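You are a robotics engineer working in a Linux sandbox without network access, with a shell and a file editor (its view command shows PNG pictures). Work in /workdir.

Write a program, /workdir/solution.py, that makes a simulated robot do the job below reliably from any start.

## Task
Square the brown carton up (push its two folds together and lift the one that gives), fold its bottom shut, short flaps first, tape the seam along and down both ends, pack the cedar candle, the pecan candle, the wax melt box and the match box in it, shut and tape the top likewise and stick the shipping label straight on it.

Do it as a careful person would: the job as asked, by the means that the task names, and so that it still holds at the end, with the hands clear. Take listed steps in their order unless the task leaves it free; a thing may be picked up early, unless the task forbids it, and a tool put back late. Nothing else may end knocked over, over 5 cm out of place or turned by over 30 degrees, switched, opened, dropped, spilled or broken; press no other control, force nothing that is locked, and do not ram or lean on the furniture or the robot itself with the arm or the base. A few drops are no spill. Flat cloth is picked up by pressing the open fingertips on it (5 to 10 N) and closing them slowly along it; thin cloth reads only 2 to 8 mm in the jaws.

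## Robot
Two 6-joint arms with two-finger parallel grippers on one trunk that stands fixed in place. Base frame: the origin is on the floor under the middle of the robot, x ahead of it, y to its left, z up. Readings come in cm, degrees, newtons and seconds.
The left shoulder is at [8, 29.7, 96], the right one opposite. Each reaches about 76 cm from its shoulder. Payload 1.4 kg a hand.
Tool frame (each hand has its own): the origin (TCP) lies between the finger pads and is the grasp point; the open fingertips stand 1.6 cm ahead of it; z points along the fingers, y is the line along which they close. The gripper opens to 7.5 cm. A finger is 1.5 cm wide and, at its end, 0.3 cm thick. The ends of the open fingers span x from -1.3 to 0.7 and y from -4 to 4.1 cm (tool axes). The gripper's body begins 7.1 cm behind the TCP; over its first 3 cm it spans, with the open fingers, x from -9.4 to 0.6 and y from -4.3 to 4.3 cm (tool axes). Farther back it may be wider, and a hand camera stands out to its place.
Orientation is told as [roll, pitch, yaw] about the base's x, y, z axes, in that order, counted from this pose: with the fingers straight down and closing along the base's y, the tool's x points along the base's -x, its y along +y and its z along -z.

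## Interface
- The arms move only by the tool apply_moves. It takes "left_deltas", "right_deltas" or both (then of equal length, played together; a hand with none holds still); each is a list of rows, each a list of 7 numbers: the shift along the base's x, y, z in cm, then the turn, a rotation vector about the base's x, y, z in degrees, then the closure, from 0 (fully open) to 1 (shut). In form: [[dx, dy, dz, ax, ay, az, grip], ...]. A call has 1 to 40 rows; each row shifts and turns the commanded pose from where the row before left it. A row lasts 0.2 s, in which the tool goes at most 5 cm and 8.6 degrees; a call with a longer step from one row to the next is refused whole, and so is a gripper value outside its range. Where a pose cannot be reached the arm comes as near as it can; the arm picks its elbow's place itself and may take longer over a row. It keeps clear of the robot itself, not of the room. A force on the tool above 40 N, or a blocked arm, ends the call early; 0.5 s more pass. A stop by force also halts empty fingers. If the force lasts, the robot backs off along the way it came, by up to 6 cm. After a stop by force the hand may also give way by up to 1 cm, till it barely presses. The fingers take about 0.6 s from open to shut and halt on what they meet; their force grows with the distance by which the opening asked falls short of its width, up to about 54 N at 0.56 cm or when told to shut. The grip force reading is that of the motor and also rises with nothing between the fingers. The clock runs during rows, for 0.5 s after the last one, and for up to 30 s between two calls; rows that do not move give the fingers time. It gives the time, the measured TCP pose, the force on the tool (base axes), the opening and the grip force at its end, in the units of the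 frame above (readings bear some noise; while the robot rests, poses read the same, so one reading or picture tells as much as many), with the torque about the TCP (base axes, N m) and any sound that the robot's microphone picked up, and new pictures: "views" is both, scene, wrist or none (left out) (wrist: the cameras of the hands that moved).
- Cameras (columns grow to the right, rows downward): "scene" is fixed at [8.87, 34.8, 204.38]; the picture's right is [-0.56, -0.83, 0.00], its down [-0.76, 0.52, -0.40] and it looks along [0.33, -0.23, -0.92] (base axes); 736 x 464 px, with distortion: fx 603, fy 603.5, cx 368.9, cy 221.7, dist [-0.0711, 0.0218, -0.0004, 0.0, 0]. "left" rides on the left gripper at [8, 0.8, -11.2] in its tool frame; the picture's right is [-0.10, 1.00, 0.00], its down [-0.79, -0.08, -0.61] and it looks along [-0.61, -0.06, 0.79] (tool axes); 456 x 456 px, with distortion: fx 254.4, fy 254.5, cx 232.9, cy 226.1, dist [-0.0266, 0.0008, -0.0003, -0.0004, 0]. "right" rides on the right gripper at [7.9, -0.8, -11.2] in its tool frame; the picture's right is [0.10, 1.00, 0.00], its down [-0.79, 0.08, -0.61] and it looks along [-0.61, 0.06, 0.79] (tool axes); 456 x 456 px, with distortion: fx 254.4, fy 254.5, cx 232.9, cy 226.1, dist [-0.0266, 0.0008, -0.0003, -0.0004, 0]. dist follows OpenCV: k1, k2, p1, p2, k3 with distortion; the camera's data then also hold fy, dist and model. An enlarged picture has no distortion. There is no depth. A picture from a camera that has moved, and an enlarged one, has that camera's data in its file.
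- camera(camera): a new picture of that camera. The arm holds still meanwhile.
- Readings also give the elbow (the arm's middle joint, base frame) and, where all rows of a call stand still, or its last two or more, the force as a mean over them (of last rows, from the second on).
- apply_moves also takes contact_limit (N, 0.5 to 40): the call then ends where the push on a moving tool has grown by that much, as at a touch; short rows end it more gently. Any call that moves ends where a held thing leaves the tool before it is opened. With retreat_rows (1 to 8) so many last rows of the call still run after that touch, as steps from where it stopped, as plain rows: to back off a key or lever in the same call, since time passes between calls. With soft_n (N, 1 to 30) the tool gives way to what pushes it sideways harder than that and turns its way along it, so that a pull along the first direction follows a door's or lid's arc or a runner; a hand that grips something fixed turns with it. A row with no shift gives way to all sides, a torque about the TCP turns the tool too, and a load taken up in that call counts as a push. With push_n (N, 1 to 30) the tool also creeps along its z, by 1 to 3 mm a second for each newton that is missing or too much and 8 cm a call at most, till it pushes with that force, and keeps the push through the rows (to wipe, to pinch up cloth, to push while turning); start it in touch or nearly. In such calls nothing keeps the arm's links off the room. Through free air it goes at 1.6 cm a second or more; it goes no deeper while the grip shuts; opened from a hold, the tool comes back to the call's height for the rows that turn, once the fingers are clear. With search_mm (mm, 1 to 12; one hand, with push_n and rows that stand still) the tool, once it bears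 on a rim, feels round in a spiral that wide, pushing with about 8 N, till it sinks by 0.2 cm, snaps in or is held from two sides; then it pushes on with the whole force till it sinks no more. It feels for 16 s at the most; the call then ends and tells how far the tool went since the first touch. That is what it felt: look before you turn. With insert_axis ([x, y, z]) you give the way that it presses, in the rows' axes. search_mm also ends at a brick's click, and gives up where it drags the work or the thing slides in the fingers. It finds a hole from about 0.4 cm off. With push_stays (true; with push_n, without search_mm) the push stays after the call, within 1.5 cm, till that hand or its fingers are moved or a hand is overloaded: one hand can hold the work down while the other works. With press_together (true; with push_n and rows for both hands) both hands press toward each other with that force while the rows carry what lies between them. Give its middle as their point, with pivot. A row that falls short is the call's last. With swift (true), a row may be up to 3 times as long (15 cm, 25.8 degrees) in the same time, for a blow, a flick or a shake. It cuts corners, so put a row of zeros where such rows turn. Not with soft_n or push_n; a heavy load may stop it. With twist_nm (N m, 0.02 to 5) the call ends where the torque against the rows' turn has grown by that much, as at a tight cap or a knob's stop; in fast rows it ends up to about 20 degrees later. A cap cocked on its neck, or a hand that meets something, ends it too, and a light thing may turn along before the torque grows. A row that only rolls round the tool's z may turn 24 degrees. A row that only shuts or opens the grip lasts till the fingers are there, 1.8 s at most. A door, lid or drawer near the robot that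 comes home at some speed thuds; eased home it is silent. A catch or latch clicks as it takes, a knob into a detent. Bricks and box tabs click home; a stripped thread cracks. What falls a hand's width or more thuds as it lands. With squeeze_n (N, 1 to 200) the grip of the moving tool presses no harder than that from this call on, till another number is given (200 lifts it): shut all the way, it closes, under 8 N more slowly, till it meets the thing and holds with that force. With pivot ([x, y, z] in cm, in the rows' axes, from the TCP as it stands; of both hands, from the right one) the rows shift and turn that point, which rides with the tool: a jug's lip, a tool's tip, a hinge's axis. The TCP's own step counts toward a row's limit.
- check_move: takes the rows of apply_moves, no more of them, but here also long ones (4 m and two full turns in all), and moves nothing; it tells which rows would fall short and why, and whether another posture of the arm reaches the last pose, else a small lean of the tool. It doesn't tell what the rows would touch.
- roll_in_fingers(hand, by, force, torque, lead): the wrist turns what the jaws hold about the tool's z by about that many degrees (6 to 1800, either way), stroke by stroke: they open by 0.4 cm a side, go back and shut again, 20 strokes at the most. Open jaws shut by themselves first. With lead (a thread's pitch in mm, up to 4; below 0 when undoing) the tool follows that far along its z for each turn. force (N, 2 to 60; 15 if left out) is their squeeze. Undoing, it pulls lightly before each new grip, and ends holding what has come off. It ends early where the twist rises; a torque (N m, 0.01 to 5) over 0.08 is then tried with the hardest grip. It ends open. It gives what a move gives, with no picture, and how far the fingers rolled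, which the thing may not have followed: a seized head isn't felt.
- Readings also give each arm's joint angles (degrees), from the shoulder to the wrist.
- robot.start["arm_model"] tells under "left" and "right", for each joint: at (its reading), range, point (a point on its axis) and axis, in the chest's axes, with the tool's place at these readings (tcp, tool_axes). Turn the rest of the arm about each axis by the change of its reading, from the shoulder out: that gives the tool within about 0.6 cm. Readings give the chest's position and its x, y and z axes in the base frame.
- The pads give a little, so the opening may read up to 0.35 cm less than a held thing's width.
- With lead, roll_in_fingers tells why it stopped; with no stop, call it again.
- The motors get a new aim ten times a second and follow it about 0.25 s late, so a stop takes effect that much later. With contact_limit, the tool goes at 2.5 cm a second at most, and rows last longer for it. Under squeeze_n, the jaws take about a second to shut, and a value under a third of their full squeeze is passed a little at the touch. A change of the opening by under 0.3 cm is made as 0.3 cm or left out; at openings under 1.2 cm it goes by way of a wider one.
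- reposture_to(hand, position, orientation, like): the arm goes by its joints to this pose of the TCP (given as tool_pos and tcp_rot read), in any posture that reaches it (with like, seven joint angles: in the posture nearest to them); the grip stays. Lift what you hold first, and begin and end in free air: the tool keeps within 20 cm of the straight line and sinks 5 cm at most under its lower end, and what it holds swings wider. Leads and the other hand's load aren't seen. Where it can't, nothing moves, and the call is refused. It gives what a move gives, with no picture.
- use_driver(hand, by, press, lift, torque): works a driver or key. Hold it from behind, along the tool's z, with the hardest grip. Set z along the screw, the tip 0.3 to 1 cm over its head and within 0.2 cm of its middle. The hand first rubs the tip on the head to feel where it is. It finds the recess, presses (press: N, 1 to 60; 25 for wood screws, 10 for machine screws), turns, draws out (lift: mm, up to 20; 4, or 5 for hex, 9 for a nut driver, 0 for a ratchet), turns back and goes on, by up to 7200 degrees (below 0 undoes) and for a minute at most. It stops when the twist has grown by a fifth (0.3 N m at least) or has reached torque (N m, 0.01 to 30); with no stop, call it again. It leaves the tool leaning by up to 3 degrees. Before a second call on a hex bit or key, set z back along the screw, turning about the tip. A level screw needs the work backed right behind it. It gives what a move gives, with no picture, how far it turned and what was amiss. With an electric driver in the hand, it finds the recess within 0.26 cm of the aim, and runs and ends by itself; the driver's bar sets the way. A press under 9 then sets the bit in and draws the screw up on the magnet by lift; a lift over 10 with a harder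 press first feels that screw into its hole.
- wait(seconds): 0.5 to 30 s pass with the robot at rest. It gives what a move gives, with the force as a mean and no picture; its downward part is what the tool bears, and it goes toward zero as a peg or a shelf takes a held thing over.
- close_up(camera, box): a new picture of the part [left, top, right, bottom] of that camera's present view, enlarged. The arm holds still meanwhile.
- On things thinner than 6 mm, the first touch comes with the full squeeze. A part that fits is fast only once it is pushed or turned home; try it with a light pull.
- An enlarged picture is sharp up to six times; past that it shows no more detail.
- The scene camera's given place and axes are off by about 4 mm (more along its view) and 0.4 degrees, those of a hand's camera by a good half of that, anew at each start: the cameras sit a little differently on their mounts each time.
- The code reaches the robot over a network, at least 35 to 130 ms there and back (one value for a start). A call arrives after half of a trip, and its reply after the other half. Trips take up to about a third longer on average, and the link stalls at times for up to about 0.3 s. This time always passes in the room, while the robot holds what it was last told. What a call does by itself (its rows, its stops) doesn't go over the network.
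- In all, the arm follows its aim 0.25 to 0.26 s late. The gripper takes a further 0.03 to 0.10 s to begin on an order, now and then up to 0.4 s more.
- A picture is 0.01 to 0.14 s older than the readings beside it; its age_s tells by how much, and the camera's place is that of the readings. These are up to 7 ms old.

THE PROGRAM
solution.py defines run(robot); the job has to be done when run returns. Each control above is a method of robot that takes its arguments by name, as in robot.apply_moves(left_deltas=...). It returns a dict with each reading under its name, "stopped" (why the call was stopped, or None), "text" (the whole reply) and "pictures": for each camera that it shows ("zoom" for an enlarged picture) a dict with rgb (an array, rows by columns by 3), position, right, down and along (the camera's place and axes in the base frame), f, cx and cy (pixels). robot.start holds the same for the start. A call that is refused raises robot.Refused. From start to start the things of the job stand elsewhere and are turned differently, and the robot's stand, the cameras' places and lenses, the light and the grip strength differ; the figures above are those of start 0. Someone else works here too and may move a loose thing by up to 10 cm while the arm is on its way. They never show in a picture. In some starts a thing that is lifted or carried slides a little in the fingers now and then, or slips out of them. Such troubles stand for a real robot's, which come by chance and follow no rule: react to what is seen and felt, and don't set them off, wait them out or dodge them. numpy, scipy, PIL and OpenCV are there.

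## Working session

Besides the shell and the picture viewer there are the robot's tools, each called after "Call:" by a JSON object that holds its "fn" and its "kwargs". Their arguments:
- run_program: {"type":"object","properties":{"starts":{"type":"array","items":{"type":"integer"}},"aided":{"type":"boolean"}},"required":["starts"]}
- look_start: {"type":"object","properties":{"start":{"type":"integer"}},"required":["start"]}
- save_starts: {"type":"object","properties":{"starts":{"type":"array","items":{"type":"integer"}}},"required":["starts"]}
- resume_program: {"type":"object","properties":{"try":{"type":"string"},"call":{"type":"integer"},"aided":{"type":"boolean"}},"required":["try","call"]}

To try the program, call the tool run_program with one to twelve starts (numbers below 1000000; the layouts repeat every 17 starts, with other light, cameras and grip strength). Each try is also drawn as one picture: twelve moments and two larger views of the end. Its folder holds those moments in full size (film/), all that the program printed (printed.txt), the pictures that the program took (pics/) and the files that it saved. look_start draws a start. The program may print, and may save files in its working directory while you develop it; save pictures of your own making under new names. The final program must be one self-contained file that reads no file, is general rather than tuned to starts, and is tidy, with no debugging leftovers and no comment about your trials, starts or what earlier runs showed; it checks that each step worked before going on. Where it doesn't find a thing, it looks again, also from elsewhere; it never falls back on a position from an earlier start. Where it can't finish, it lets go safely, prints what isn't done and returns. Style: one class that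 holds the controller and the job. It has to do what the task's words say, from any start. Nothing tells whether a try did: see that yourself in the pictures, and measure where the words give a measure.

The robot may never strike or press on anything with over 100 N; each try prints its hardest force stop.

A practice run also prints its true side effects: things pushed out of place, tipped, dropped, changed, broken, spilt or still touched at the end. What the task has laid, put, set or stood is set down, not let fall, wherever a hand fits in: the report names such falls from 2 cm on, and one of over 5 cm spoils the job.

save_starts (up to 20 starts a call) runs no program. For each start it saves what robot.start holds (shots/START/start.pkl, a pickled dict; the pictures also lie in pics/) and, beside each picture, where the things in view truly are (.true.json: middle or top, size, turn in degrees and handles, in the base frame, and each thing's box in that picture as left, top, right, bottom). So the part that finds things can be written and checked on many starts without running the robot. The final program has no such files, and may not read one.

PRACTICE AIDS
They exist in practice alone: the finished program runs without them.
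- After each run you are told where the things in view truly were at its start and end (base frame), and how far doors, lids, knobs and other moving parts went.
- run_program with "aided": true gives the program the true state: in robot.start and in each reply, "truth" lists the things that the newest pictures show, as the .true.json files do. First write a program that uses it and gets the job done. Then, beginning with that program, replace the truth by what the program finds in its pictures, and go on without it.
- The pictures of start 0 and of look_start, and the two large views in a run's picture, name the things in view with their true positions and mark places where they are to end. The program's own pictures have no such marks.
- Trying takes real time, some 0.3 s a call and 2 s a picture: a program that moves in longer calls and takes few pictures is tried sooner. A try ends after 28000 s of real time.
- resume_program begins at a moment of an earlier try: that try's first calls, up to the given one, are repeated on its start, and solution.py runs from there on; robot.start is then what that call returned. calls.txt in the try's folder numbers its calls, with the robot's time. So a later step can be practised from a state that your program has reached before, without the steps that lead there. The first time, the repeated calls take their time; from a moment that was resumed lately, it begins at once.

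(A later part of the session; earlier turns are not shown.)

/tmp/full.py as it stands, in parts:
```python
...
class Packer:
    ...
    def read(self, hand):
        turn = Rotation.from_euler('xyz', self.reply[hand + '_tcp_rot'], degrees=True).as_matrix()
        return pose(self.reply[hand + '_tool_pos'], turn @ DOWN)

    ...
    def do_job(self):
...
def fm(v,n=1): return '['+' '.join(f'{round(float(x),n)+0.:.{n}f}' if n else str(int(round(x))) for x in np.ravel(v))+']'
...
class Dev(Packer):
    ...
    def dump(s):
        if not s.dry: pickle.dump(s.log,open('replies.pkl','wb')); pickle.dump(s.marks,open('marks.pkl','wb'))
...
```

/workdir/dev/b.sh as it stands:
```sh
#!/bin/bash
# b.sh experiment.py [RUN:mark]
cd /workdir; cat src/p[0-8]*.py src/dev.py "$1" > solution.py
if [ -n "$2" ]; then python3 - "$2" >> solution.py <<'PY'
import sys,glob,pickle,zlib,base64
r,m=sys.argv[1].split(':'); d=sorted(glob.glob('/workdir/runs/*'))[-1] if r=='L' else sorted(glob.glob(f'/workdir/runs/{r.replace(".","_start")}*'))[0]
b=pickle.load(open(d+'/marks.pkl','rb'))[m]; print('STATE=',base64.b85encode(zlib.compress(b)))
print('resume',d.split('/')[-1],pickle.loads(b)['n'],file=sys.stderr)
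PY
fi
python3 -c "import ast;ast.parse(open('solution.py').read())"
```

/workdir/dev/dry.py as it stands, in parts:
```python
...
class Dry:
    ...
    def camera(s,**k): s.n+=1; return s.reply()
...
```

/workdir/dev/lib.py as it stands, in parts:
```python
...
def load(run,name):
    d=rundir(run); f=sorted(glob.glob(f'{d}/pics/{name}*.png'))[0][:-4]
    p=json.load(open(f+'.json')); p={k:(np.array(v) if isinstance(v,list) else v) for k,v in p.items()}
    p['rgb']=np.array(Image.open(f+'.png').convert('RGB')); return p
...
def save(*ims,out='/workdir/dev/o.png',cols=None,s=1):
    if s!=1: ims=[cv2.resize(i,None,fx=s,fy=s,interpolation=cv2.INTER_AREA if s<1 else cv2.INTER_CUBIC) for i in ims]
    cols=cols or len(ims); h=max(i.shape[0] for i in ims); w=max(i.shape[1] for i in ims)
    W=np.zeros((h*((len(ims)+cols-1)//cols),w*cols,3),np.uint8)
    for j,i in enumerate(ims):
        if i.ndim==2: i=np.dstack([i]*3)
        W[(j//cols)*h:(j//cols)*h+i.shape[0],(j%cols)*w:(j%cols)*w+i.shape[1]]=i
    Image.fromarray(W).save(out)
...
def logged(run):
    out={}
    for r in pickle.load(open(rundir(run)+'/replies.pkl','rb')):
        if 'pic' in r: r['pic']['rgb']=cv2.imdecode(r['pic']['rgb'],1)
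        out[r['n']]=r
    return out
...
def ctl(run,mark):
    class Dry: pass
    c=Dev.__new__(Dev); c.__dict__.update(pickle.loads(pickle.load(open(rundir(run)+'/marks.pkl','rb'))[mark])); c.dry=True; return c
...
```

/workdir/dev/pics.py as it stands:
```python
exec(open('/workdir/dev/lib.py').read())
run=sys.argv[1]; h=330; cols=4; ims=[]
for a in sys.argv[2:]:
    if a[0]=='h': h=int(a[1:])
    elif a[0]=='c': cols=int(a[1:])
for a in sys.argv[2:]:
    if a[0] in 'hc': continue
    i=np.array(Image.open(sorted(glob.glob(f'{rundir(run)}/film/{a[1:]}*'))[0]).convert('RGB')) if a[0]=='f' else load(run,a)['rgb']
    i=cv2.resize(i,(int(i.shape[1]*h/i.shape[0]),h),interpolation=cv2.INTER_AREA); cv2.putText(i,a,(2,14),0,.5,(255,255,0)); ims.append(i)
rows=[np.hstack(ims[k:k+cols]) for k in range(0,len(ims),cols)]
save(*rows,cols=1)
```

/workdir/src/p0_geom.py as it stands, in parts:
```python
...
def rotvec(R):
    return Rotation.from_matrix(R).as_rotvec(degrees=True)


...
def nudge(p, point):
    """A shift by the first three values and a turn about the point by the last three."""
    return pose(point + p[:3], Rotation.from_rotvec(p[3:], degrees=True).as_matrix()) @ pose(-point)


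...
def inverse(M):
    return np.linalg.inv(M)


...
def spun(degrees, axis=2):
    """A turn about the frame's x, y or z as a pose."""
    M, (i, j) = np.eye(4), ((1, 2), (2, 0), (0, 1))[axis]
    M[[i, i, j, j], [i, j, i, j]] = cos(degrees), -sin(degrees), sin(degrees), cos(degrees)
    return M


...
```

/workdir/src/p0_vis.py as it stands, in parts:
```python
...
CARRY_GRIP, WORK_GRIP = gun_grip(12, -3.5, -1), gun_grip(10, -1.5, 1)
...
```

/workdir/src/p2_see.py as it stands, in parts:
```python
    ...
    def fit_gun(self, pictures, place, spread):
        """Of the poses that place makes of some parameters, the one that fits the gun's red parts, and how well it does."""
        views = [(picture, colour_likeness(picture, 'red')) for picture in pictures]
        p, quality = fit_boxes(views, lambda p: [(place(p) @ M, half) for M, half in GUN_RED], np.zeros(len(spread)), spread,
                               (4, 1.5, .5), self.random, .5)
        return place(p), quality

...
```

View /workdir/dev/o.png

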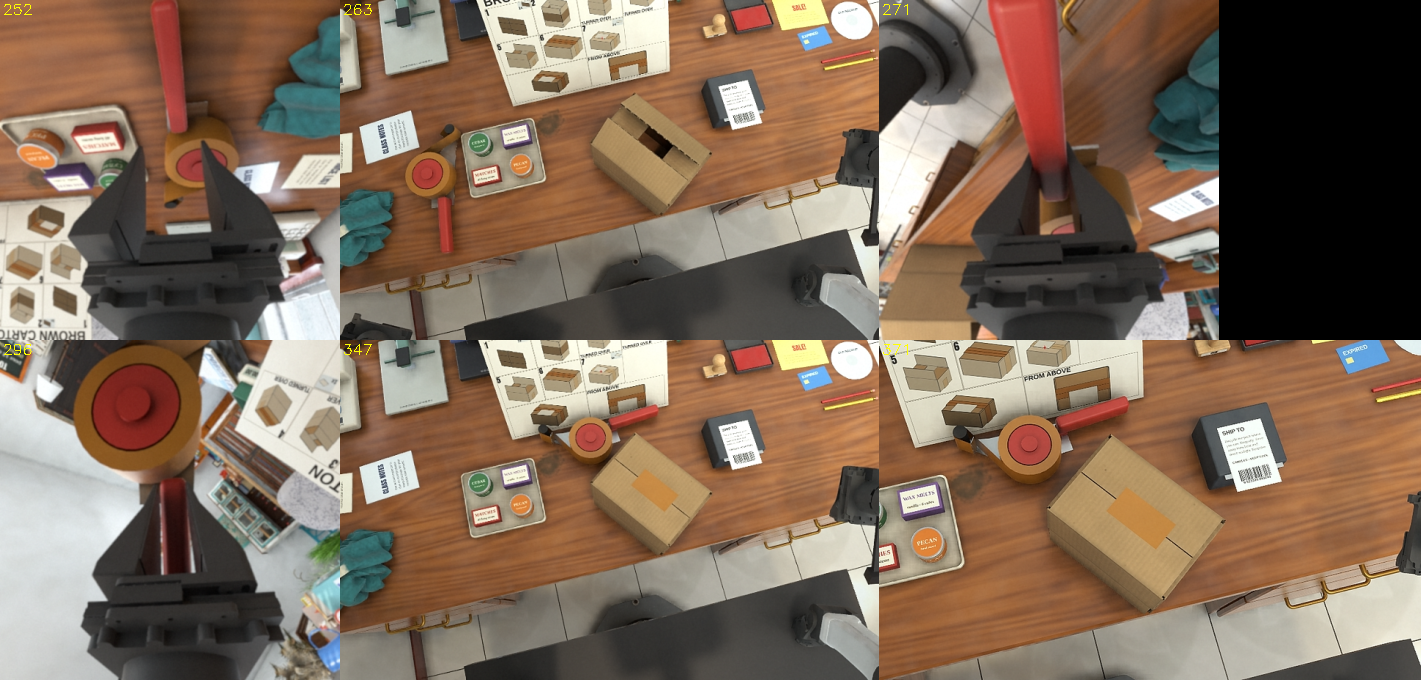

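```bash
cd /workdir && ls runs/091_start189/pics | grep png | tail -24 | sed 's/.png//' | tr '\n' ' '; echo; ls runs/091_start196/pics | grep png | tail -48 | sed 's/.png//' | tr '\n' ' '; echo; grep -a "close\|camera" runs/091_start196/calls.txt | tail -48 | awk '{printf "%s ",$1}'; echo;  grep -a "close\|camera" runs/091_start189/calls.txt | tail -24 | awk '{printf "%s ",$1}'; ls runs/091_start196/film runs/091_start189/film | tr '\n' ' '
```

```text
827_right 831_left 861_zoom 862_zoom 864_right 867_left 875_left 881_left 891_zoom 902_zoom 903_zoom 906_zoom 909_zoom 912_right 914_right 921_zoom 924_zoom 927_right 929_right 932_zoom 935_zoom 949_zoom 950_zoom 953_zoom 
153_left 163_zoom 166_zoom 176_zoom 180_zoom 181_right 189_zoom 190_right 195_zoom 205_zoom 208_zoom 209_zoom 212_zoom 221_zoom 225_zoom 226_zoom 231_zoom 242_zoom 248_zoom 249_zoom 252_zoom 253_zoom 254_zoom 255_zoom 256_zoom 257_zoom 258_zoom 259_zoom 260_zoom 261_zoom 262_zoom 263_zoom 264_zoom 265_zoom 266_zoom 267_zoom 268_zoom 269_zoom 270_zoom 271_zoom 273_zoom 274_zoom 275_zoom 276_zoom 277_zoom 279_zoom 281_zoom 283_zoom 
124 133 135 144 148 149 156 157 161 170 173 174 176 185 188 189 194 204 209 210 213 214 215 216 217 218 219 220 221 222 223 224 225 226 227 228 229 230 231 232 233 234 235 236 237 239 241 243 
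765 768 798 799 801 804 811 817 827 838 839 842 845 848 850 856 859 862 864 867 870 884 885 888 runs/091_start189/film: 00_0s.png 01_51s.png 02_99s.png 03_161s.png 04_261s.png 05_408s.png 06_661s.png 07_823s.png 08_1014s.png 09_1248s.png 10_1543s.png 11_1872s.png  runs/091_start196/film: 00_0s.png 01_24s.png 02_52s.png 03_69s.png 04_94s.png 05_117s.png 06_152s.png 07_196s.png 08_252s.png 09_317s.png 10_400s.png 11_487s.png 
```

```bash
cd /workdir && python3 dev/pics.py 091.189 891 902 906 912 921 950 c3 h330; cp dev/o.png dev/o2.png; python3 dev/pics.py 091.196 205 221 226 231 242 248 253 283 c4 h260
```

```text
(no output)
```

View /workdir/dev/o2.png

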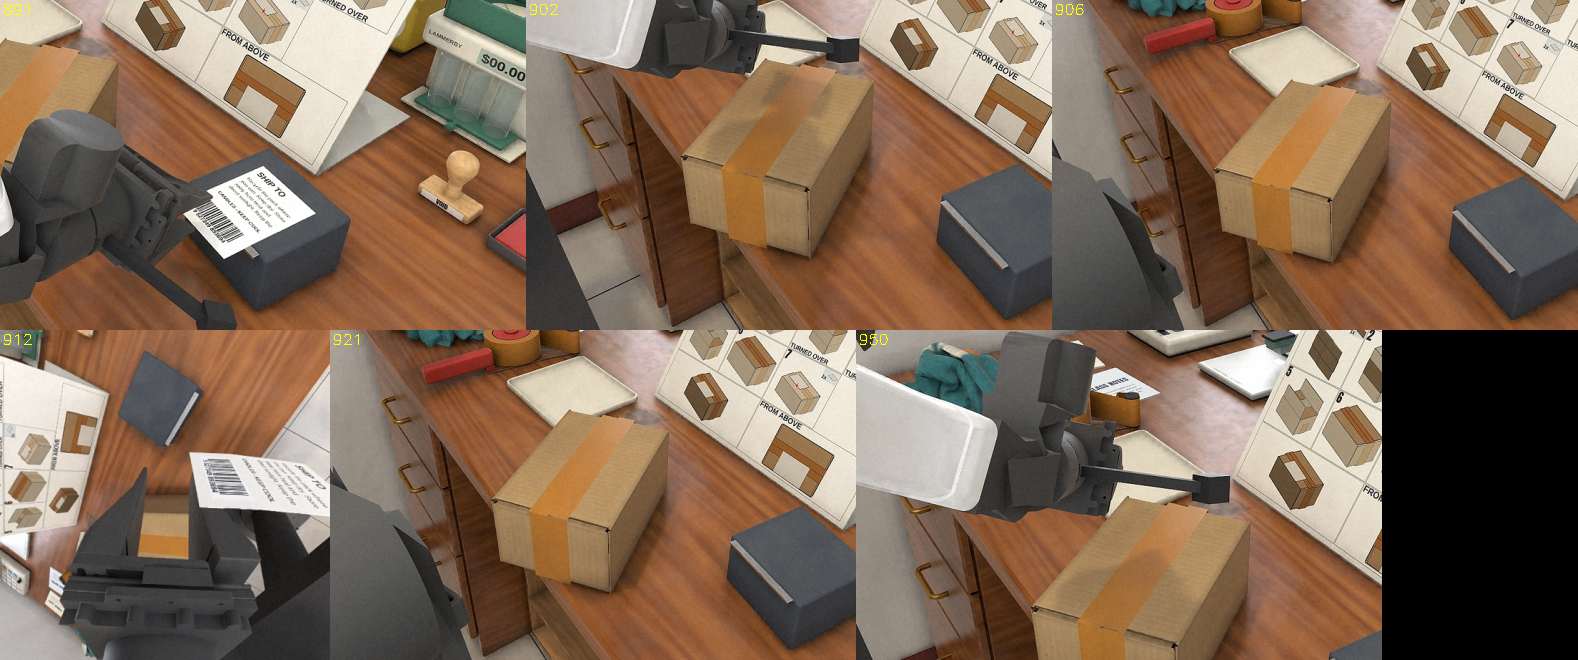

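View /workdir/dev/o.png

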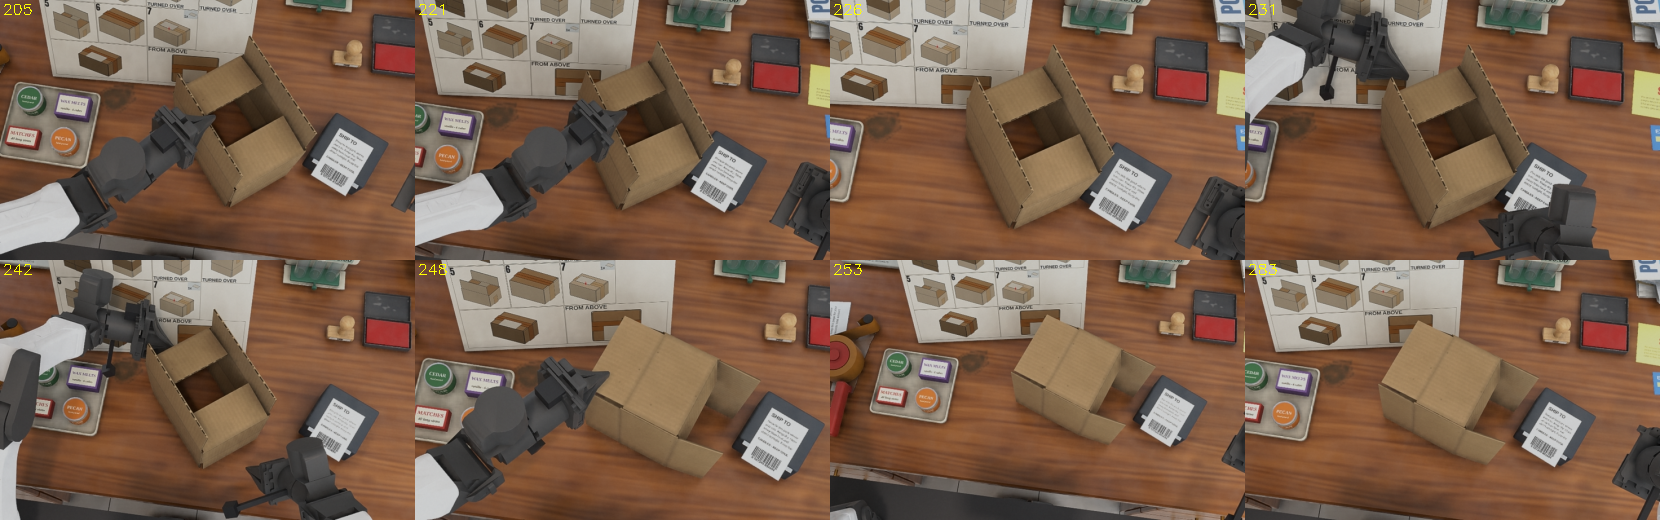

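```bash
cd /workdir && cat dev/full.py; cat > dev/e_five.py <<'E'
QUIET=True
def experiment(c):
    c.stop=5; c.patience=2
    c.do_job()
E
dev/b.sh dev/e_five.py
```

```text
QUIET=True
def experiment(c):
    c.do_job()
```

Call:
{"fn": "run_program", "kwargs": {"starts": [187,196], "aided": true}}

```text
start 187: the program ran to its end; ended at 597 s after 276 calls; force stops 0; side effects: none; picture: runs/092_start187/film.png
truly, at the start (base frame, cm): brown carton middle [46.5, 7.2, 76.2], turned -90.0 degrees; cedar candle middle [57.5, 34.5, 78.3], turned -90.0 degrees; brown carton inside top [42.0, 7.2, 83.6], turned -90.0 degrees; pecan candle middle [49.7, 25.5, 78.3], turned -90.0 degrees; wax melt box middle [57.7, 25.5, 77.8], turned -90.0 degrees; match box middle [49.5, 34.6, 77.5], turned -90.0 degrees; shipping label middle [50.9, -29.5, 83.5], turned -90.0 degrees; brown carton back bottom flap middle [37.7, -7.3, 77.1], turned to 0.0 degrees (shut 90.0, open 0.0); brown carton front bottom flap middle [37.7, 7.2, 76.2], turned to 0.0 degrees (shut 90.0, open 0.0); brown carton back wall middle [46.5, -7.3, 77.1], turned to 178.0 degrees (shut 90.0, open 0.0); brown carton left bottom flap middle [38.1, 10.5, 76.8], turned to 0.0 degrees (shut 90.0, open 0.0); teal t-shirt middle [44.1, 68.9, 79.1], its own corners (two of the hem, then the upper outer ends) [[40.9, 67.8, 76.9], [43.5, 67.1, 76.1], [49.9, 60.3, 76.1], [41.4, 78.9, 76.2]], the middle of its top edge [48.5, 70.6, 76.2], 21% lying open; brown carton left wall middle [46.5, 10.5, 76.8], turned to 2.0 degrees (shut 90.0, open 0.0); brown carton back top flap middle [55.3, -7.3, 77.1], turned to 0.0 degrees (shut 90.0, open 0.0); red tape gun middle [50.0, 48.5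, 78.9], turned 0.0 degrees; brown carton front top flap middle [55.3, 7.2, 76.2], turned to 0.0 degrees (shut 90.0, open 0.0)
truly, at the end (base frame, cm): brown carton middle [35.0, 1.7, 88.4], turned -137.0 degrees; cedar candle middle [57.5, 34.5, 78.3], turned -90.0 degrees; brown carton inside top [40.0, -3.8, 92.9], turned -137.0 degrees; pecan candle middle [49.7, 25.5, 78.3], turned -90.0 degrees; wax melt box middle [57.7, 25.5, 77.8], turned -90.0 degrees; match box middle [49.5, 34.6, 77.5], turned -90.0 degrees; shipping label middle [50.9, -29.5, 83.5], turned -90.0 degrees; red tape gun middle [33.5, 52.4, 78.9], turned -41.0 degrees; teal t-shirt middle [44.1, 68.9, 79.1], its own corners (two of the hem, then the upper outer ends) [[40.9, 67.8, 76.9], [43.5, 67.1, 76.1], [49.9, 60.3, 76.1], [41.4, 78.9, 76.2]], the middle of its top edge [48.5, 70.6, 76.2], 21% lying open; brown carton right wall middle [32.1, -11.1, 88.4], turned to 88.8 degrees (shut 90.0, open 0.0); brown carton right bottom flap middle [34.8, -8.7, 93.1], turned to 90.2 degrees (shut 90.0, open 0.0); brown carton front bottom flap middle [37.5, -1.0, 93.4], turned to 90.3 degrees (shut 90.0, open 0.0); brown carton right top flap middle [32.1, -11.1, 80.0], turned to -0.0 degrees (shut 90.0, open 0.0); brown carton back bottom flap middle [42.4, -6.7, 93.4], turned to 90.3 degrees (shut 90.0, open 0.0); brown carton back wall middle [44.9, -9.4, 88.4], turned to 91.2 degrees (shut 90.0, open 0.0); top left desk drawer middle [45.5, 64.6, 59.5], slid to 0.0 (shut 0.0, open 29.7)
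truly, parts that move: brown carton back bottom flap turns from 90 (shut) to 0 (open) degrees: 0 at the start, -0.9 to 90.4 on the way, 90.3 at the end; brown carton front bottom flap turns from 90 (shut) to 0 (open) degrees: 0 at the start, 0 to 90.4 on the way, 90.3 at the end; brown carton back wall turns from 90 (shut) to 0 (open) degrees: 178 at the start, 45 to 178 on the way, 91.2 at the end; brown carton left bottom flap turns from 90 (shut) to 0 (open) degrees: 0 at the start, 0 to 172 on the way, 90.2 at the end; brown carton left wall turns from 90 (shut) to 0 (open) degrees: 2 at the start, 2 to 135 on the way, 88.8 at the end; brown carton back top flap turns from 90 (shut) to 0 (open) degrees: 0 at the start, -1.7 to 7.7 on the way, 1.9 at the end; brown carton front top flap turns from 90 (shut) to 0 (open) degrees: 0 at the start, -1.7 to 7.2 on the way, 0.9 at the end; brown carton left top flap turns from 90 (shut) to 0 (open) degrees: 0 at the start, 0 to 0 on the way, 0 at the end
s1=31/57 s2=40/77 s3=69/140 s4=176/384 s5=276/597 real 761

start 196: the program ran to its end; ended at 648 s after 303 calls; force stops 0; side effects: none; picture: runs/092_start196/film.png
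truly, at the start (base frame, cm): brown carton middle [36.5, 6.6, 76.2], turned -102.0 degrees; cedar candle middle [45.5, 34.4, 78.3], turned -91.0 degrees; brown carton inside top [32.1, 7.5, 83.6], turned -102.0 degrees; pecan candle middle [37.5, 25.6, 78.3], turned -91.0 degrees; wax melt box middle [45.5, 25.4, 77.8], turned -91.0 degrees; match box middle [37.5, 34.7, 77.5], turned -91.0 degrees; shipping label middle [39.3, -30.5, 83.5], turned -116.0 degrees; brown carton back bottom flap middle [25.0, -5.8, 77.1], turned to 0.0 degrees (shut 90.0, open 0.0); brown carton back wall middle [33.6, -7.6, 77.1], turned to 178.0 degrees (shut 90.0, open 0.0); brown carton front bottom flap middle [27.9, 8.4, 76.2], turned to 0.0 degrees (shut 90.0, open 0.0); brown carton left bottom flap middle [29.0, 11.5, 76.8], turned to 0.0 degrees (shut 90.0, open 0.0); brown carton left wall middle [37.2, 9.8, 76.8], turned to 2.0 degrees (shut 90.0, open 0.0); brown carton back top flap middle [42.2, -9.3, 77.1], turned to 0.0 degrees (shut 90.0, open 0.0); brown carton front top flap middle [45.1, 4.9, 76.2], turned to 0.0 degrees (shut 90.0, open 0.0); brown carton left top flap middle [45.4, 8.1, 76.8], turned to 0.0 degrees (shut 90.0, open 0.0); order tray middle [41.4, 30.0, 76.6], turned -91.0 degrees
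truly, at the end (base frame, cm): brown carton middle [33.3, 1.6, 88.4], turned -139.0 degrees; cedar candle middle [45.5, 34.4, 78.3], turned -91.0 degrees; brown carton inside top [38.2, -3.9, 92.9], turned -139.0 degrees; pecan candle middle [37.5, 25.6, 78.3], turned -91.0 degrees; wax melt box middle [45.5, 25.4, 77.8], turned -91.0 degrees; match box middle [37.5, 34.7, 77.5], turned -91.0 degrees; shipping label middle [39.3, -30.5, 83.5], turned -116.0 degrees; red tape gun middle [31.4, 54.3, 78.9], turned -28.0 degrees; teal t-shirt middle [34.1, 68.9, 79.0], its own corners (two of the hem, then the upper outer ends) [[30.9, 67.8, 76.9], [33.5, 67.1, 76.1], [39.9, 60.3, 76.1], [31.4, 78.9, 76.2]], the middle of its top edge [38.5, 70.6, 76.2], 21% lying open; brown carton right bottom flap middle [33.0, -8.5, 93.0], turned to 91.4 degrees (shut 90.0, open 0.0); brown carton right wall middle [30.3, -11.0, 88.4], turned to 90.1 degrees (shut 90.0, open 0.0); brown carton front bottom flap middle [35.8, -1.1, 93.4], turned to 90.3 degrees (shut 90.0, open 0.0); brown carton back bottom flap middle [40.8, -6.7, 93.4], turned to 90.4 degrees (shut 90.0, open 0.0); brown carton right top flap middle [30.3, -11.0, 80.0], turned to -0.1 degrees (shut 90.0, open 0.0); top left desk drawer middle [35.5, 64.6, 59.5], slid to 0.0 (shut 0.0, open 29.7); order tray middle [41.4, 30.0, 76.6], turned -91.0 degrees
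truly, parts that move: brown carton back bottom flap turns from 90 (shut) to 0 (open) degrees: 0 at the start, -1.1 to 90.5 on the way, 90.4 at the end; brown carton back wall turns from 90 (shut) to 0 (open) degrees: 178 at the start, 45 to 178 on the way, 89.9 at the end; brown carton front bottom flap turns from 90 (shut) to 0 (open) degrees: 0 at the start, 0 to 90.5 on the way, 90.3 at the end; brown carton left bottom flap turns from 90 (shut) to 0 (open) degrees: 0 at the start, -0.4 to 172 on the way, 91.8 at the end; brown carton left wall turns from 90 (shut) to 0 (open) degrees: 2 at the start, 2 to 135 on the way, 90.1 at the end; brown carton back top flap turns from 90 (shut) to 0 (open) degrees: 0 at the start, -0.7 to 7 on the way, 1.8 at the end; brown carton front top flap turns from 90 (shut) to 0 (open) degrees: 0 at the start, -2.2 to 7.8 on the way, 1 at the end; brown carton left top flap turns from 90 (shut) to 0 (open) degrees: 0 at the start, 0 to 3.4 on the way, 1.3 at the end
s1=31/55 s2=40/69 s3=81/162 s4=187/402 s5=303/648 real 852
```

```bash
cd /workdir && sed -n '194,210p' runs/091_start196/calls.txt | awk '{printf "%s:%s:%s ",$1,$2,substr($4,1,5)}'; cat > dev/probe.py <<'E'
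import pickle
def run(robot):
    s=robot.start
    o=open('log.txt','w')
    print({k:v for k,v in s.items() if k not in('pictures','text','truth','arm_model','chest axes','chest position') and 'elbow' not in k},file=o)
    r=robot.camera(camera='scene')
    b=[t for t in r.get('truth',[]) if t['name']=='brown carton']
    pickle.dump(({k:v for k,v in s.items() if k!='pictures'},r.get('truth')),open('probe.pkl','wb'))
    p=r['pictures']['scene']
    import numpy as np
    d=(np.array(s['left_tool_pos'])+(42,-3,88))/2-p['position']; z=d@p['along']; u=p['cx']+p['f']*(d@p['right'])/z; v=p['cy']+p['f']*(d@p['down'])/z; w=p['f']*28/z
    H,W=p['rgb'].shape[:2]
    robot.close_up(camera='scene',box=[int(max(u-w,0)),int(max(v-w*.75,0)),int(min(u+w,W-1)),int(min(v+w*.75,H-1))])
    robot.camera(camera='left'); robot.camera(camera='right')
    o.close()
E
cp dev/probe.py solution.py
```

```text
194:417.8:close 195:419.7:apply 196:420.9:apply 197:423.5:apply 198:425.6:apply 199:427.4:apply 200:428.8:apply 201:430.0:apply 202:431.3:apply 203:434.1:apply 204:434.2:close 205:440.2:apply 206:442.7:apply 207:444.0:apply 208:447.0:apply 209:447.2:close 210:447.8:close 
```

Call:
{"fn": "resume_program", "kwargs": {"try": "091_start187", "call": 263, "aided": true}}

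```text
start 187: the program ran to its end; ended at 551 s after 4 calls; force stops 0; side effects: order carton back bottom is still touched; order carton front bottom is still touched; order gun is still touched; picture: runs/093_start187/film.png
truly, at the start (base frame, cm): brown carton middle [46.5, 7.2, 76.2], turned -90.0 degrees; cedar candle middle [57.5, 34.5, 78.3], turned -90.0 degrees; brown carton inside top [42.0, 7.2, 83.6], turned -90.0 degrees; pecan candle middle [49.7, 25.5, 78.3], turned -90.0 degrees; wax melt box middle [57.7, 25.5, 77.8], turned -90.0 degrees; match box middle [49.5, 34.6, 77.5], turned -90.0 degrees; shipping label middle [50.9, -29.5, 83.5], turned -90.0 degrees; brown carton back bottom flap middle [37.7, -7.3, 77.1], turned to 0.0 degrees (shut 90.0, open 0.0); brown carton front bottom flap middle [37.7, 7.2, 76.2], turned to 0.0 degrees (shut 90.0, open 0.0); brown carton back wall middle [46.5, -7.3, 77.1], turned to 178.0 degrees (shut 90.0, open 0.0); brown carton left bottom flap middle [38.1, 10.5, 76.8], turned to 0.0 degrees (shut 90.0, open 0.0); teal t-shirt middle [44.1, 68.9, 79.1], its own corners (two of the hem, then the upper outer ends) [[40.9, 67.8, 76.9], [43.5, 67.1, 76.1], [49.9, 60.3, 76.1], [41.4, 78.9, 76.2]], the middle of its top edge [48.5, 70.6, 76.2], 21% lying open; brown carton left wall middle [46.5, 10.5, 76.8], turned to 2.0 degrees (shut 90.0, open 0.0); brown carton back top flap middle [55.3, -7.3, 77.1], turned to 0.0 degrees (shut 90.0, open 0.0); red tape gun middle [50.0, 48.5, 78.9], turned 0.0 degrees; brown carton front top flap middle [55.3, 7.2, 76.2], turned to 0.0 degrees (shut 90.0, open 0.0)
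truly, at the end (base frame, cm): brown carton middle [38.5, 2.0, 88.4], turned -143.0 degrees; cedar candle middle [57.5, 34.5, 78.3], turned -90.0 degrees; brown carton inside top [42.9, -4.0, 92.9], turned -143.0 degrees; pecan candle middle [49.7, 25.5, 78.3], turned -90.0 degrees; wax melt box middle [57.7, 25.5, 77.8], turned -90.0 degrees; match box middle [49.5, 34.6, 77.5], turned -90.0 degrees; shipping label middle [50.9, -29.5, 83.5], turned -90.0 degrees; brown carton right bottom flap middle [37.3, -8.2, 92.8], turned to 93.7 degrees (shut 90.0, open 0.0); brown carton right wall middle [34.3, -10.4, 88.4], turned to 89.8 degrees (shut 90.0, open 0.0); red tape gun middle [56.2, 6.2, 105.5], turned -132.0 degrees; brown carton front bottom flap middle [40.7, -1.0, 93.4], turned to 90.6 degrees (shut 90.0, open 0.0); brown carton back bottom flap middle [45.1, -7.0, 93.4], turned to 90.6 degrees (shut 90.0, open 0.0); brown carton back wall middle [47.3, -10.0, 88.4], turned to 90.2 degrees (shut 90.0, open 0.0); brown carton left bottom flap middle [48.5, 0.2, 92.8], turned to 93.6 degrees (shut 90.0, open 0.0); brown carton right top flap middle [34.3, -10.4, 80.0], turned to -0.0 degrees (shut 90.0, open 0.0); brown carton front top flap middle [38.5, 1.9, 79.6], turned to 0.6 degrees (shut 90.0, open 0.0)
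truly, parts that move: brown carton back bottom flap turns from 90 (shut) to 0 (open) degrees: 0 at the start, -0.8 to 90.6 on the way, 90.6 at the end; brown carton front bottom flap turns from 90 (shut) to 0 (open) degrees: 0 at the start, 0 to 90.6 on the way, 90.6 at the end; brown carton back wall turns from 90 (shut) to 0 (open) degrees: 178 at the start, 45 to 178 on the way, 90.2 at the end; brown carton left bottom flap turns from 90 (shut) to 0 (open) degrees: 0 at the start, -0.5 to 162.2 on the way, 93.6 at the end; brown carton left wall turns from 90 (shut) to 0 (open) degrees: 2 at the start, 2 to 135 on the way, 89.8 at the end; brown carton back top flap turns from 90 (shut) to 0 (open) degrees: 0 at the start, -1.3 to 6.7 on the way, 1.8 at the end; brown carton front top flap turns from 90 (shut) to 0 (open) degrees: 0 at the start, -3.2 to 7.2 on the way, 0.6 at the end; brown carton left top flap turns from 90 (shut) to 0 (open) degrees: 0 at the start, 0 to 0 on the way, 0 at the end
```

```bash
cd /workdir && cat runs/093_start187/log.txt; ls runs/093_start187/pics | grep png | tail -4; python3 dev/pics.py 093.187 $(ls runs/093_start187/pics | grep png | tail -3 | cut -c1-3) c3 h440
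```

```text
{'stopped': None, 't': 550.1, 'left_tool_pos': [56.68, 11.66, 105.93], 'left_tcp_rot': [-74.4, -20.4, 1.8], 'left_wrist_force': [-2.1, -1.0, 1.6], 'left_wrist_torque': [-0.46, 0.32, 0.05], 'left_finger_gap': 2.14, 'left_finger_force': 53.4, 'left_joint angles': [2.5, 62.5, 0.0, 18.8, 65.5, 17.5, 13.3], 'right_tool_pos': [36.5, -7.37, 95.23], 'right_tcp_rot': [2.2, -39.3, 33.9], 'right_wrist_force': [-2.0, -1.9, 20.5], 'right_wrist_torque': [0.0, 0.01, 0.0], 'right_finger_gap': 2.99, 'right_finger_force': 2.4, 'right_joint angles': [36.0, -0.8, 0.0, 117.9, 23.6, 89.2, 1.6], "left joints allow a turn about the tool's z of": [20.0, -110.0]}
309_scene.png
310_zoom.png
311_left.png
312_right.png
```

View /workdir/dev/o.png

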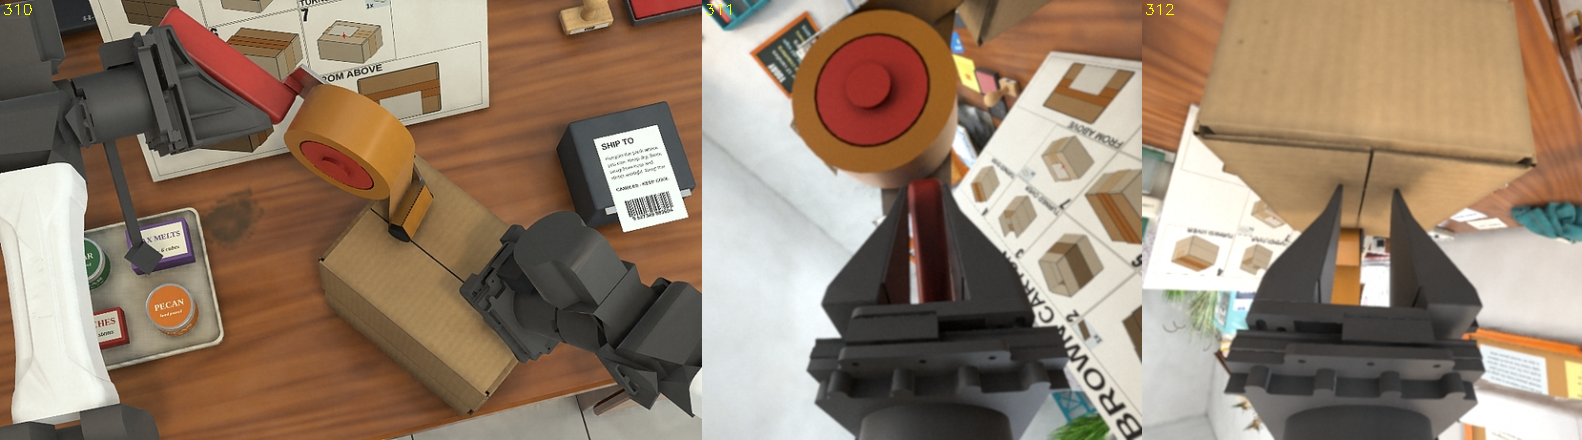

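```bash
cd /workdir && grep -a "grip:" runs/092_start187/log.txt | cut -c1-160; grep -n "def fit_gun" -A14 src/p2_see.py; grep -n "def placed" -A14 src/p2_see.py; grep -n "_GRIP" src/p0_geom.py; cat > /tmp/q.py <<'E'
exec(open('/workdir/dev/lib.py').read())
L=logged('092.187'); c=ctl('092.187','s4')
ns=[n for n in L if 'pic' in L[n] and L[n]['st']['cam']=='left' and n>176]; print(ns)
n0=ns[3]
for n in range(n0-1,n0+8):
    r=L[n]
    if 'left_tcp_rot' in r: print(n,r['left_tool_pos'],r['left_tcp_rot'],r['left_joint angles'],r['left_wrist_force'])
p=load('091.187','296'); print(p.keys(),p['position'],L[n0]['pic']['position'])
save(p['rgb'],L[n0]['pic']['rgb'])
E
python3 /tmp/q.py
```

```text
@s4=176 t384 <work on the carton: [43.0 -4.0 88.4]36 2.7> <lay the gun down: [32.5 52.7 78.9]-43 2.0> <gun: [47.9 46.7 78.9]-0 8.0> <grip: [-1 -5 -1] 6.8> <gun:
<grip: [0 -1 0] 8.2>   #208 NOTE heard rip
<grip: [1 -4 -1] 7.8>   #238 NOTE heard rip
<tape: [] 1.0> <wall: [] 1.0> <grip: [0 1 0] 8.5> 
197:    def fit_gun(self, pictures, place, spread):
198-        """Of the poses that place makes of some parameters, the one that fits the gun's red parts, and how well it does."""
199-        views = [(picture, colour_likeness(picture, 'red')) for picture in pictures]
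200-        p, quality = fit_boxes(views, lambda p: [(place(p) @ M, half) for M, half in GUN_RED], np.zeros(len(spread)), spread,
201-                               (4, 1.5, .5), self.random, .5)
202-        return place(p), quality
203-
204-    def see_gun(self, picture):
205-        """Notes where the picture shows the gun lying. False if it does not show it."""
206-        height = TABLE + GUN_HEIGHT
207-        hubs, handles = ([M[:3, 3] for misfit, M in sightings(picture, 'red', shape) if misfit < .25]
208-                         for shape in (disc(HUB_RADIUS, 0, 0, height + HUB[2]), block(13, 2.2, height - 1.1, height + 1.1)))
209-        span = (HUB - HANDLE) * (1, 1, 0)
210-        between = pose(-(HUB + HANDLE) / 2 * (1, 1, 0))
211-        guesses = [pose((hub + handle) / 2 + height * Z) @ spun(heading(hub - handle) - heading(span)) @ between
4:    def placed(self, camera, picture):
5-        """The picture with its camera where it truly is, and with the balls that cover the robot."""
6-        fix = self.scene_fix if camera == 'scene' else camera_error(camera, self.read(camera), self.errors[camera])
7-        balls = np.vstack([self.balls(hand, solve_joints(hand, self.measured(hand))[0]) for hand in SIDE])
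8-        return {**moved_picture(picture, fix), 'balls': balls}
9-
10-    def picture(self, camera, points=None):
11-        """A new picture; with points, enlarged to the part round them."""
12-        if points is None:
13-            return self.placed(camera, self.call('camera', camera=camera)['pictures'][camera])
14-        whole = self.placed(camera, self.scene if camera == 'scene' else self.lens(camera))
15-        pixels, size = project(whole, points), np.array(whole['rgb'].shape[1::-1]) - 1
16-        low, high = pixels.min(0).clip(0, size - 80), pixels.max(0).clip(80, size)
17-        box = [int(value) for value in (*low, *np.maximum(high, low + 80))]
18-        return self.placed(camera, self.call('close_up', camera=camera, box=box)['pictures']['zoom'])
[180, 186, 193, 206, 236, 271]
205 [51.69, 3.4, 113.25] [-75.2, -45.7, 19.7] [15.8, 16.6, 0.0, 87.5, 0.0, 47.0, 33.7] [-0.1, 0.2, -5.2]
207 [51.74, 3.45, 112.22] [-77.7, -47.1, 21.5] [15.7, 16.1, 0.0, 92.3, -6.9, 46.8, 34.3] [2.4, -0.4, -4.2]
208 [51.41, 3.49, 109.84] [-76.6, -47.4, 20.4] [15.8, 16.2, 0.0, 96.9, -10.6, 46.8, 33.2] [1.6, 0.2, 2.4]
209 [54.4, 5.84, 108.86] [-78.8, -41.5, 20.4] [10.9, 23.5, 0.0, 90.1, -10.3, 39.6, 37.7] [-5.2, 0.2, 0.9]
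210 [58.76, 8.91, 108.15] [-80.6, -37.4, 22.3] [6.1, 32.9, 0.0, 78.9, -8.8, 34.9, 41.5] [-3.5, 0.3, 0.3]
211 [61.08, 10.65, 106.68] [-80.8, -36.0, 23.8] [4.0, 38.0, 0.0, 74.1, -8.7, 34.0, 42.5] [-4.8, -0.6, -4.2]
212 [60.67, 10.25, 107.13] [-82.3, -34.9, 23.5] [4.2, 37.9, 0.0, 74.7, -10.9, 32.7, 45.0] [1.9, 0.0, -3.5]
213 [60.67, 10.34, 107.17] [-83.2, -35.4, 23.7] [4.1, 37.9, 0.0, 75.3, -12.7, 32.2, 45.5] [1.4, -0.9, -0.7]
dict_keys(['position', 'right', 'down', 'along', 'f', 'cx', 'cy', 'fy', 'dist', 'model', 'age_s', 'rgb']) [ 43.1   11.55 108.97] [ 41.15  11.1  109.14]
```

View /workdir/dev/o.png

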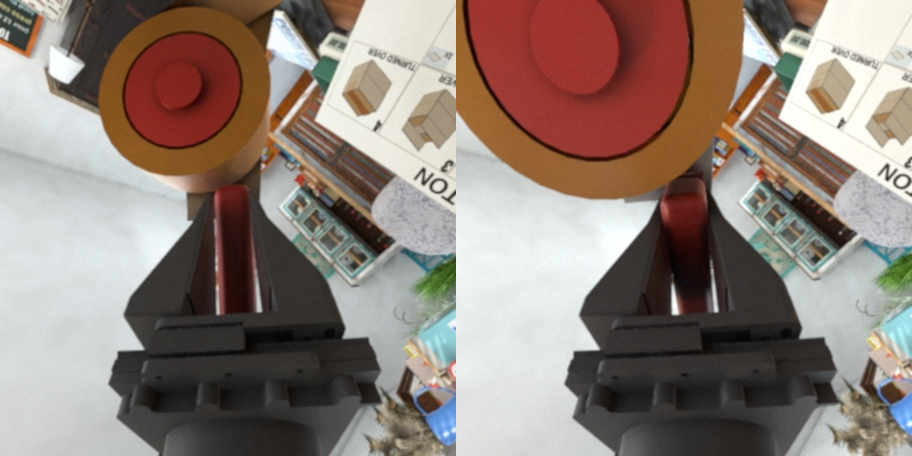

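```bash
cd /workdir && grep -n "_GRIP\b.*=\|def gun_grip" -A3 src/p0_*.py | cut -c1-200 | head -14; grep -n "def nudge" -A4 src/p0_*.py; cat > /tmp/q.py <<'E'
exec(open('/workdir/dev/lib.py').read())
import time
L=logged('092.187'); c=ctl('092.187','s4')
ref=L[206]; M=ref['st']['M']['left']
for name,rgb in (('bad',load('091.187','296')['rgb']),('bad2',load('093.187','311')['rgb']),('ok',ref['pic']['rgb'])):
    pic={**ref['pic'],'rgb':rgb}
    for a in (0,-20,20,-40,40,-60,60):
        grip=WORK_GRIP@spun(a,1); t=time.time()
        H,q=c.fit_gun([pic],lambda p: M@nudge(p,np.zeros(3))@inverse(grip),(.6,.1,.4,1,10,1))
        D=inverse(WORK_GRIP)@inverse(H)@M
        print(name,a,fm(rotvec(D[:3,:3]),0),fm(D[:3,3]),round(q,2),round(time.time()-t,1))
E
python3 /tmp/q.py; grep -aoh "<grip: [^>]*>" runs/08[456]_*/log.txt | sed 's/[^-0-9. ]//g' | awk '{print $4, $2}' | sort -n | head -12 | tr '\n' ';'; grep -aoh "<grip: [^>]*>" runs/08[456]_*/log.txt | sed 's/[^-0-9. ]//g' | awk '{print $2}' | sort -n | uniq -c | tr -s ' \n' ' '
```

```text
src/p0_geom.py:497:def gun_grip(tilt, along, facing):
src/p0_geom.py-498-    """The tool's pose in the gun's frame: tilted toward the head, its camera on that side (facing 1) or behind (-1)."""
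src/p0_geom.py-499-    return pose((along, 0, 0), axes(vec(sin(tilt), 0, -cos(tilt)), facing * X))
src/p0_geom.py-500-
--
src/p0_vis.py:285:CARRY_GRIP, WORK_GRIP = gun_grip(12, -3.5, -1), gun_grip(10, -1.5, 1)
src/p0_vis.py-286-
src/p0_vis.py-287-
src/p0_vis.py-288-def top_of(picture, name, floor, half):
src/p0_geom.py:135:def nudge(p, point):
src/p0_geom.py-136-    """A shift by the first three values and a turn about the point by the last three."""
src/p0_geom.py-137-    return pose(point + p[:3], Rotation.from_rotvec(p[3:], degrees=True).as_matrix()) @ pose(-point)
src/p0_geom.py-138-
src/p0_geom.py-139-
bad 0 [0 16 -3] [0.6 -0.1 -1.6] 0.58 0.1
bad -20 [0 15 -2] [0.7 -0.1 -1.5] 0.56 0.1
bad 20 [-1 29 -1] [0.7 0.0 -2.3] 0.65 0.1
bad -40 [0 -20 -1] [-0.4 -0.2 -0.8] 0.19 0.1
bad 40 [1 14 -2] [0.6 0.0 -1.3] 0.75 0.1
bad -60 [0 -45 -1] [-0.2 0.0 -1.6] 0.27 0.1
bad 60 [1 27 -1] [1.4 0.0 -1.9] 0.84 0.1
bad2 0 [0 -3 1] [1.0 0.0 -0.4] 0.4 0.1
bad2 -20 [-1 8 0] [0.6 -0.1 -1.3] 0.46 0.1
bad2 20 [0 11 -1] [0.6 -0.1 -1.6] 0.44 0.1
bad2 -40 [0 -34 0] [-0.2 0.1 -0.1] 0.15 0.1
bad2 40 [0 6 1] [0.7 0.0 -1.0] 0.8 0.1
bad2 -60 [0 -38 0] [-0.6 0.1 -0.4] 0.17 0.1
bad2 60 [0 68 1] [-0.2 0.0 0.5] 0.57 0.1
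ok 0 [0 -1 0] [-0.1 0.0 -0.2] 0.81 0.1
ok -20 [0 -1 0] [-0.1 0.0 -0.2] 0.8 0.1
ok 20 [0 -1 0] [-0.1 0.0 -0.2] 0.82 0.1
ok -40 [0 -1 0] [-0.1 0.0 -0.2] 0.81 0.1
ok 40 [0 53 1] [0.3 0.1 0.7] 0.37 0.1
ok -60 [0 -44 0] [-0.6 -0.1 -0.7] 0.23 0.1
ok 60 [1 78 0] [0.1 0.0 0.1] 0.33 0.1
5.2 -4;5.3 -7;5.4 -5;5.4 -5;5.5 -4;5.6 -3;5.7 -5;5.9 -5;6.0 -7;6.1 -1;6.1 -2;6.1 -3; 1 -9 3 -7 1 -6 10 -5 22 -4 14 -3 13 -2 27 -1 49 0 27 1 8 2 11 3 4 4 3 5 2 6 3 8 
```

Call:
{"fn": "resume_program", "kwargs": {"try": "091_start196", "call": 207, "aided": true}}

```text
start 196: the program ran to its end; ended at 445 s after 4 calls; force stops 0; side effects: order carton left is still touched; picture: runs/094_start196/film.png
truly, at the start (base frame, cm): brown carton middle [36.5, 6.6, 76.2], turned -102.0 degrees; cedar candle middle [45.5, 34.4, 78.3], turned -91.0 degrees; brown carton inside top [32.1, 7.5, 83.6], turned -102.0 degrees; pecan candle middle [37.5, 25.6, 78.3], turned -91.0 degrees; wax melt box middle [45.5, 25.4, 77.8], turned -91.0 degrees; match box middle [37.5, 34.7, 77.5], turned -91.0 degrees; shipping label middle [39.3, -30.5, 83.5], turned -116.0 degrees; brown carton back bottom flap middle [25.0, -5.8, 77.1], turned to 0.0 degrees (shut 90.0, open 0.0); brown carton back wall middle [33.6, -7.6, 77.1], turned to 178.0 degrees (shut 90.0, open 0.0); brown carton front bottom flap middle [27.9, 8.4, 76.2], turned to 0.0 degrees (shut 90.0, open 0.0); brown carton left bottom flap middle [29.0, 11.5, 76.8], turned to 0.0 degrees (shut 90.0, open 0.0); brown carton left wall middle [37.2, 9.8, 76.8], turned to 2.0 degrees (shut 90.0, open 0.0); brown carton back top flap middle [42.2, -9.3, 77.1], turned to 0.0 degrees (shut 90.0, open 0.0); brown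 carton front top flap middle [45.1, 4.9, 76.2], turned to 0.0 degrees (shut 90.0, open 0.0); brown carton left top flap middle [45.4, 8.1, 76.8], turned to 0.0 degrees (shut 90.0, open 0.0); order tray middle [41.4, 30.0, 76.6], turned -91.0 degrees
truly, at the end (base frame, cm): brown carton middle [39.0, 6.5, 89.5], turned -147.0 degrees; cedar candle middle [45.5, 34.4, 78.3], turned -91.0 degrees; brown carton inside top [42.6, 0.0, 93.9], turned -147.0 degrees; pecan candle middle [37.5, 25.6, 78.3], turned -91.0 degrees; wax melt box middle [45.5, 25.4, 77.8], turned -91.0 degrees; match box middle [37.5, 34.7, 77.5], turned -91.0 degrees; shipping label middle [39.3, -30.5, 83.5], turned -116.0 degrees; brown carton left wall middle [51.8, 6.0, 90.7], turned to 88.8 degrees (shut 90.0, open 0.0); brown carton left top flap middle [52.5, 6.5, 82.3], turned to 1.7 degrees (shut 90.0, open 0.0); brown carton left bottom flap middle [48.3, 3.8, 95.6], turned to 79.5 degrees (shut 90.0, open 0.0); leaflet middle [64.1, 11.4, 89.3], turned -85.0 degrees; brown carton back wall middle [46.9, -6.1, 89.4], turned to 91.2 degrees (shut 90.0, open 0.0); brown carton front top flap middle [39.8, 7.0, 80.8], turned to 1.1 degrees (shut 90.0, open 0.0); brown carton front bottom flap middle [38.5, 5.4, 98.1], turned to 9.6 degrees (shut 90.0, open 0.0); brown carton back top flap middle [47.5, -5.2, 80.8], turned to 7.1 degrees (shut 90.0, open 0.0); brown carton back bottom flap middle [46.1, -6.7, 98.1], turned to -0.8 degrees (shut 90.0, open 0.0)
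truly, parts that move: brown carton back bottom flap turns from 90 (shut) to 0 (open) degrees: 0 at the start, -1.3 to 0 on the way, -0.8 at the end; brown carton back wall turns from 90 (shut) to 0 (open) degrees: 178 at the start, 45 to 178 on the way, 91.2 at the end; brown carton front bottom flap turns from 90 (shut) to 0 (open) degrees: 0 at the start, 0 to 23.1 on the way, 9.6 at the end; brown carton left bottom flap turns from 90 (shut) to 0 (open) degrees: 0 at the start, -0.5 to 153.5 on the way, 79.5 at the end; brown carton left wall turns from 90 (shut) to 0 (open) degrees: 2 at the start, 2 to 135 on the way, 88.8 at the end; brown carton back top flap turns from 90 (shut) to 0 (open) degrees: 0 at the start, -0.8 to 19 on the way, 7.1 at the end; brown carton front top flap turns from 90 (shut) to 0 (open) degrees: 0 at the start, -5.2 to 3.7 on the way, 1.1 at the end; brown carton left top flap turns from 90 (shut) to 0 (open) degrees: 0 at the start, 0 to 3.2 on the way, 1.7 at the end
```

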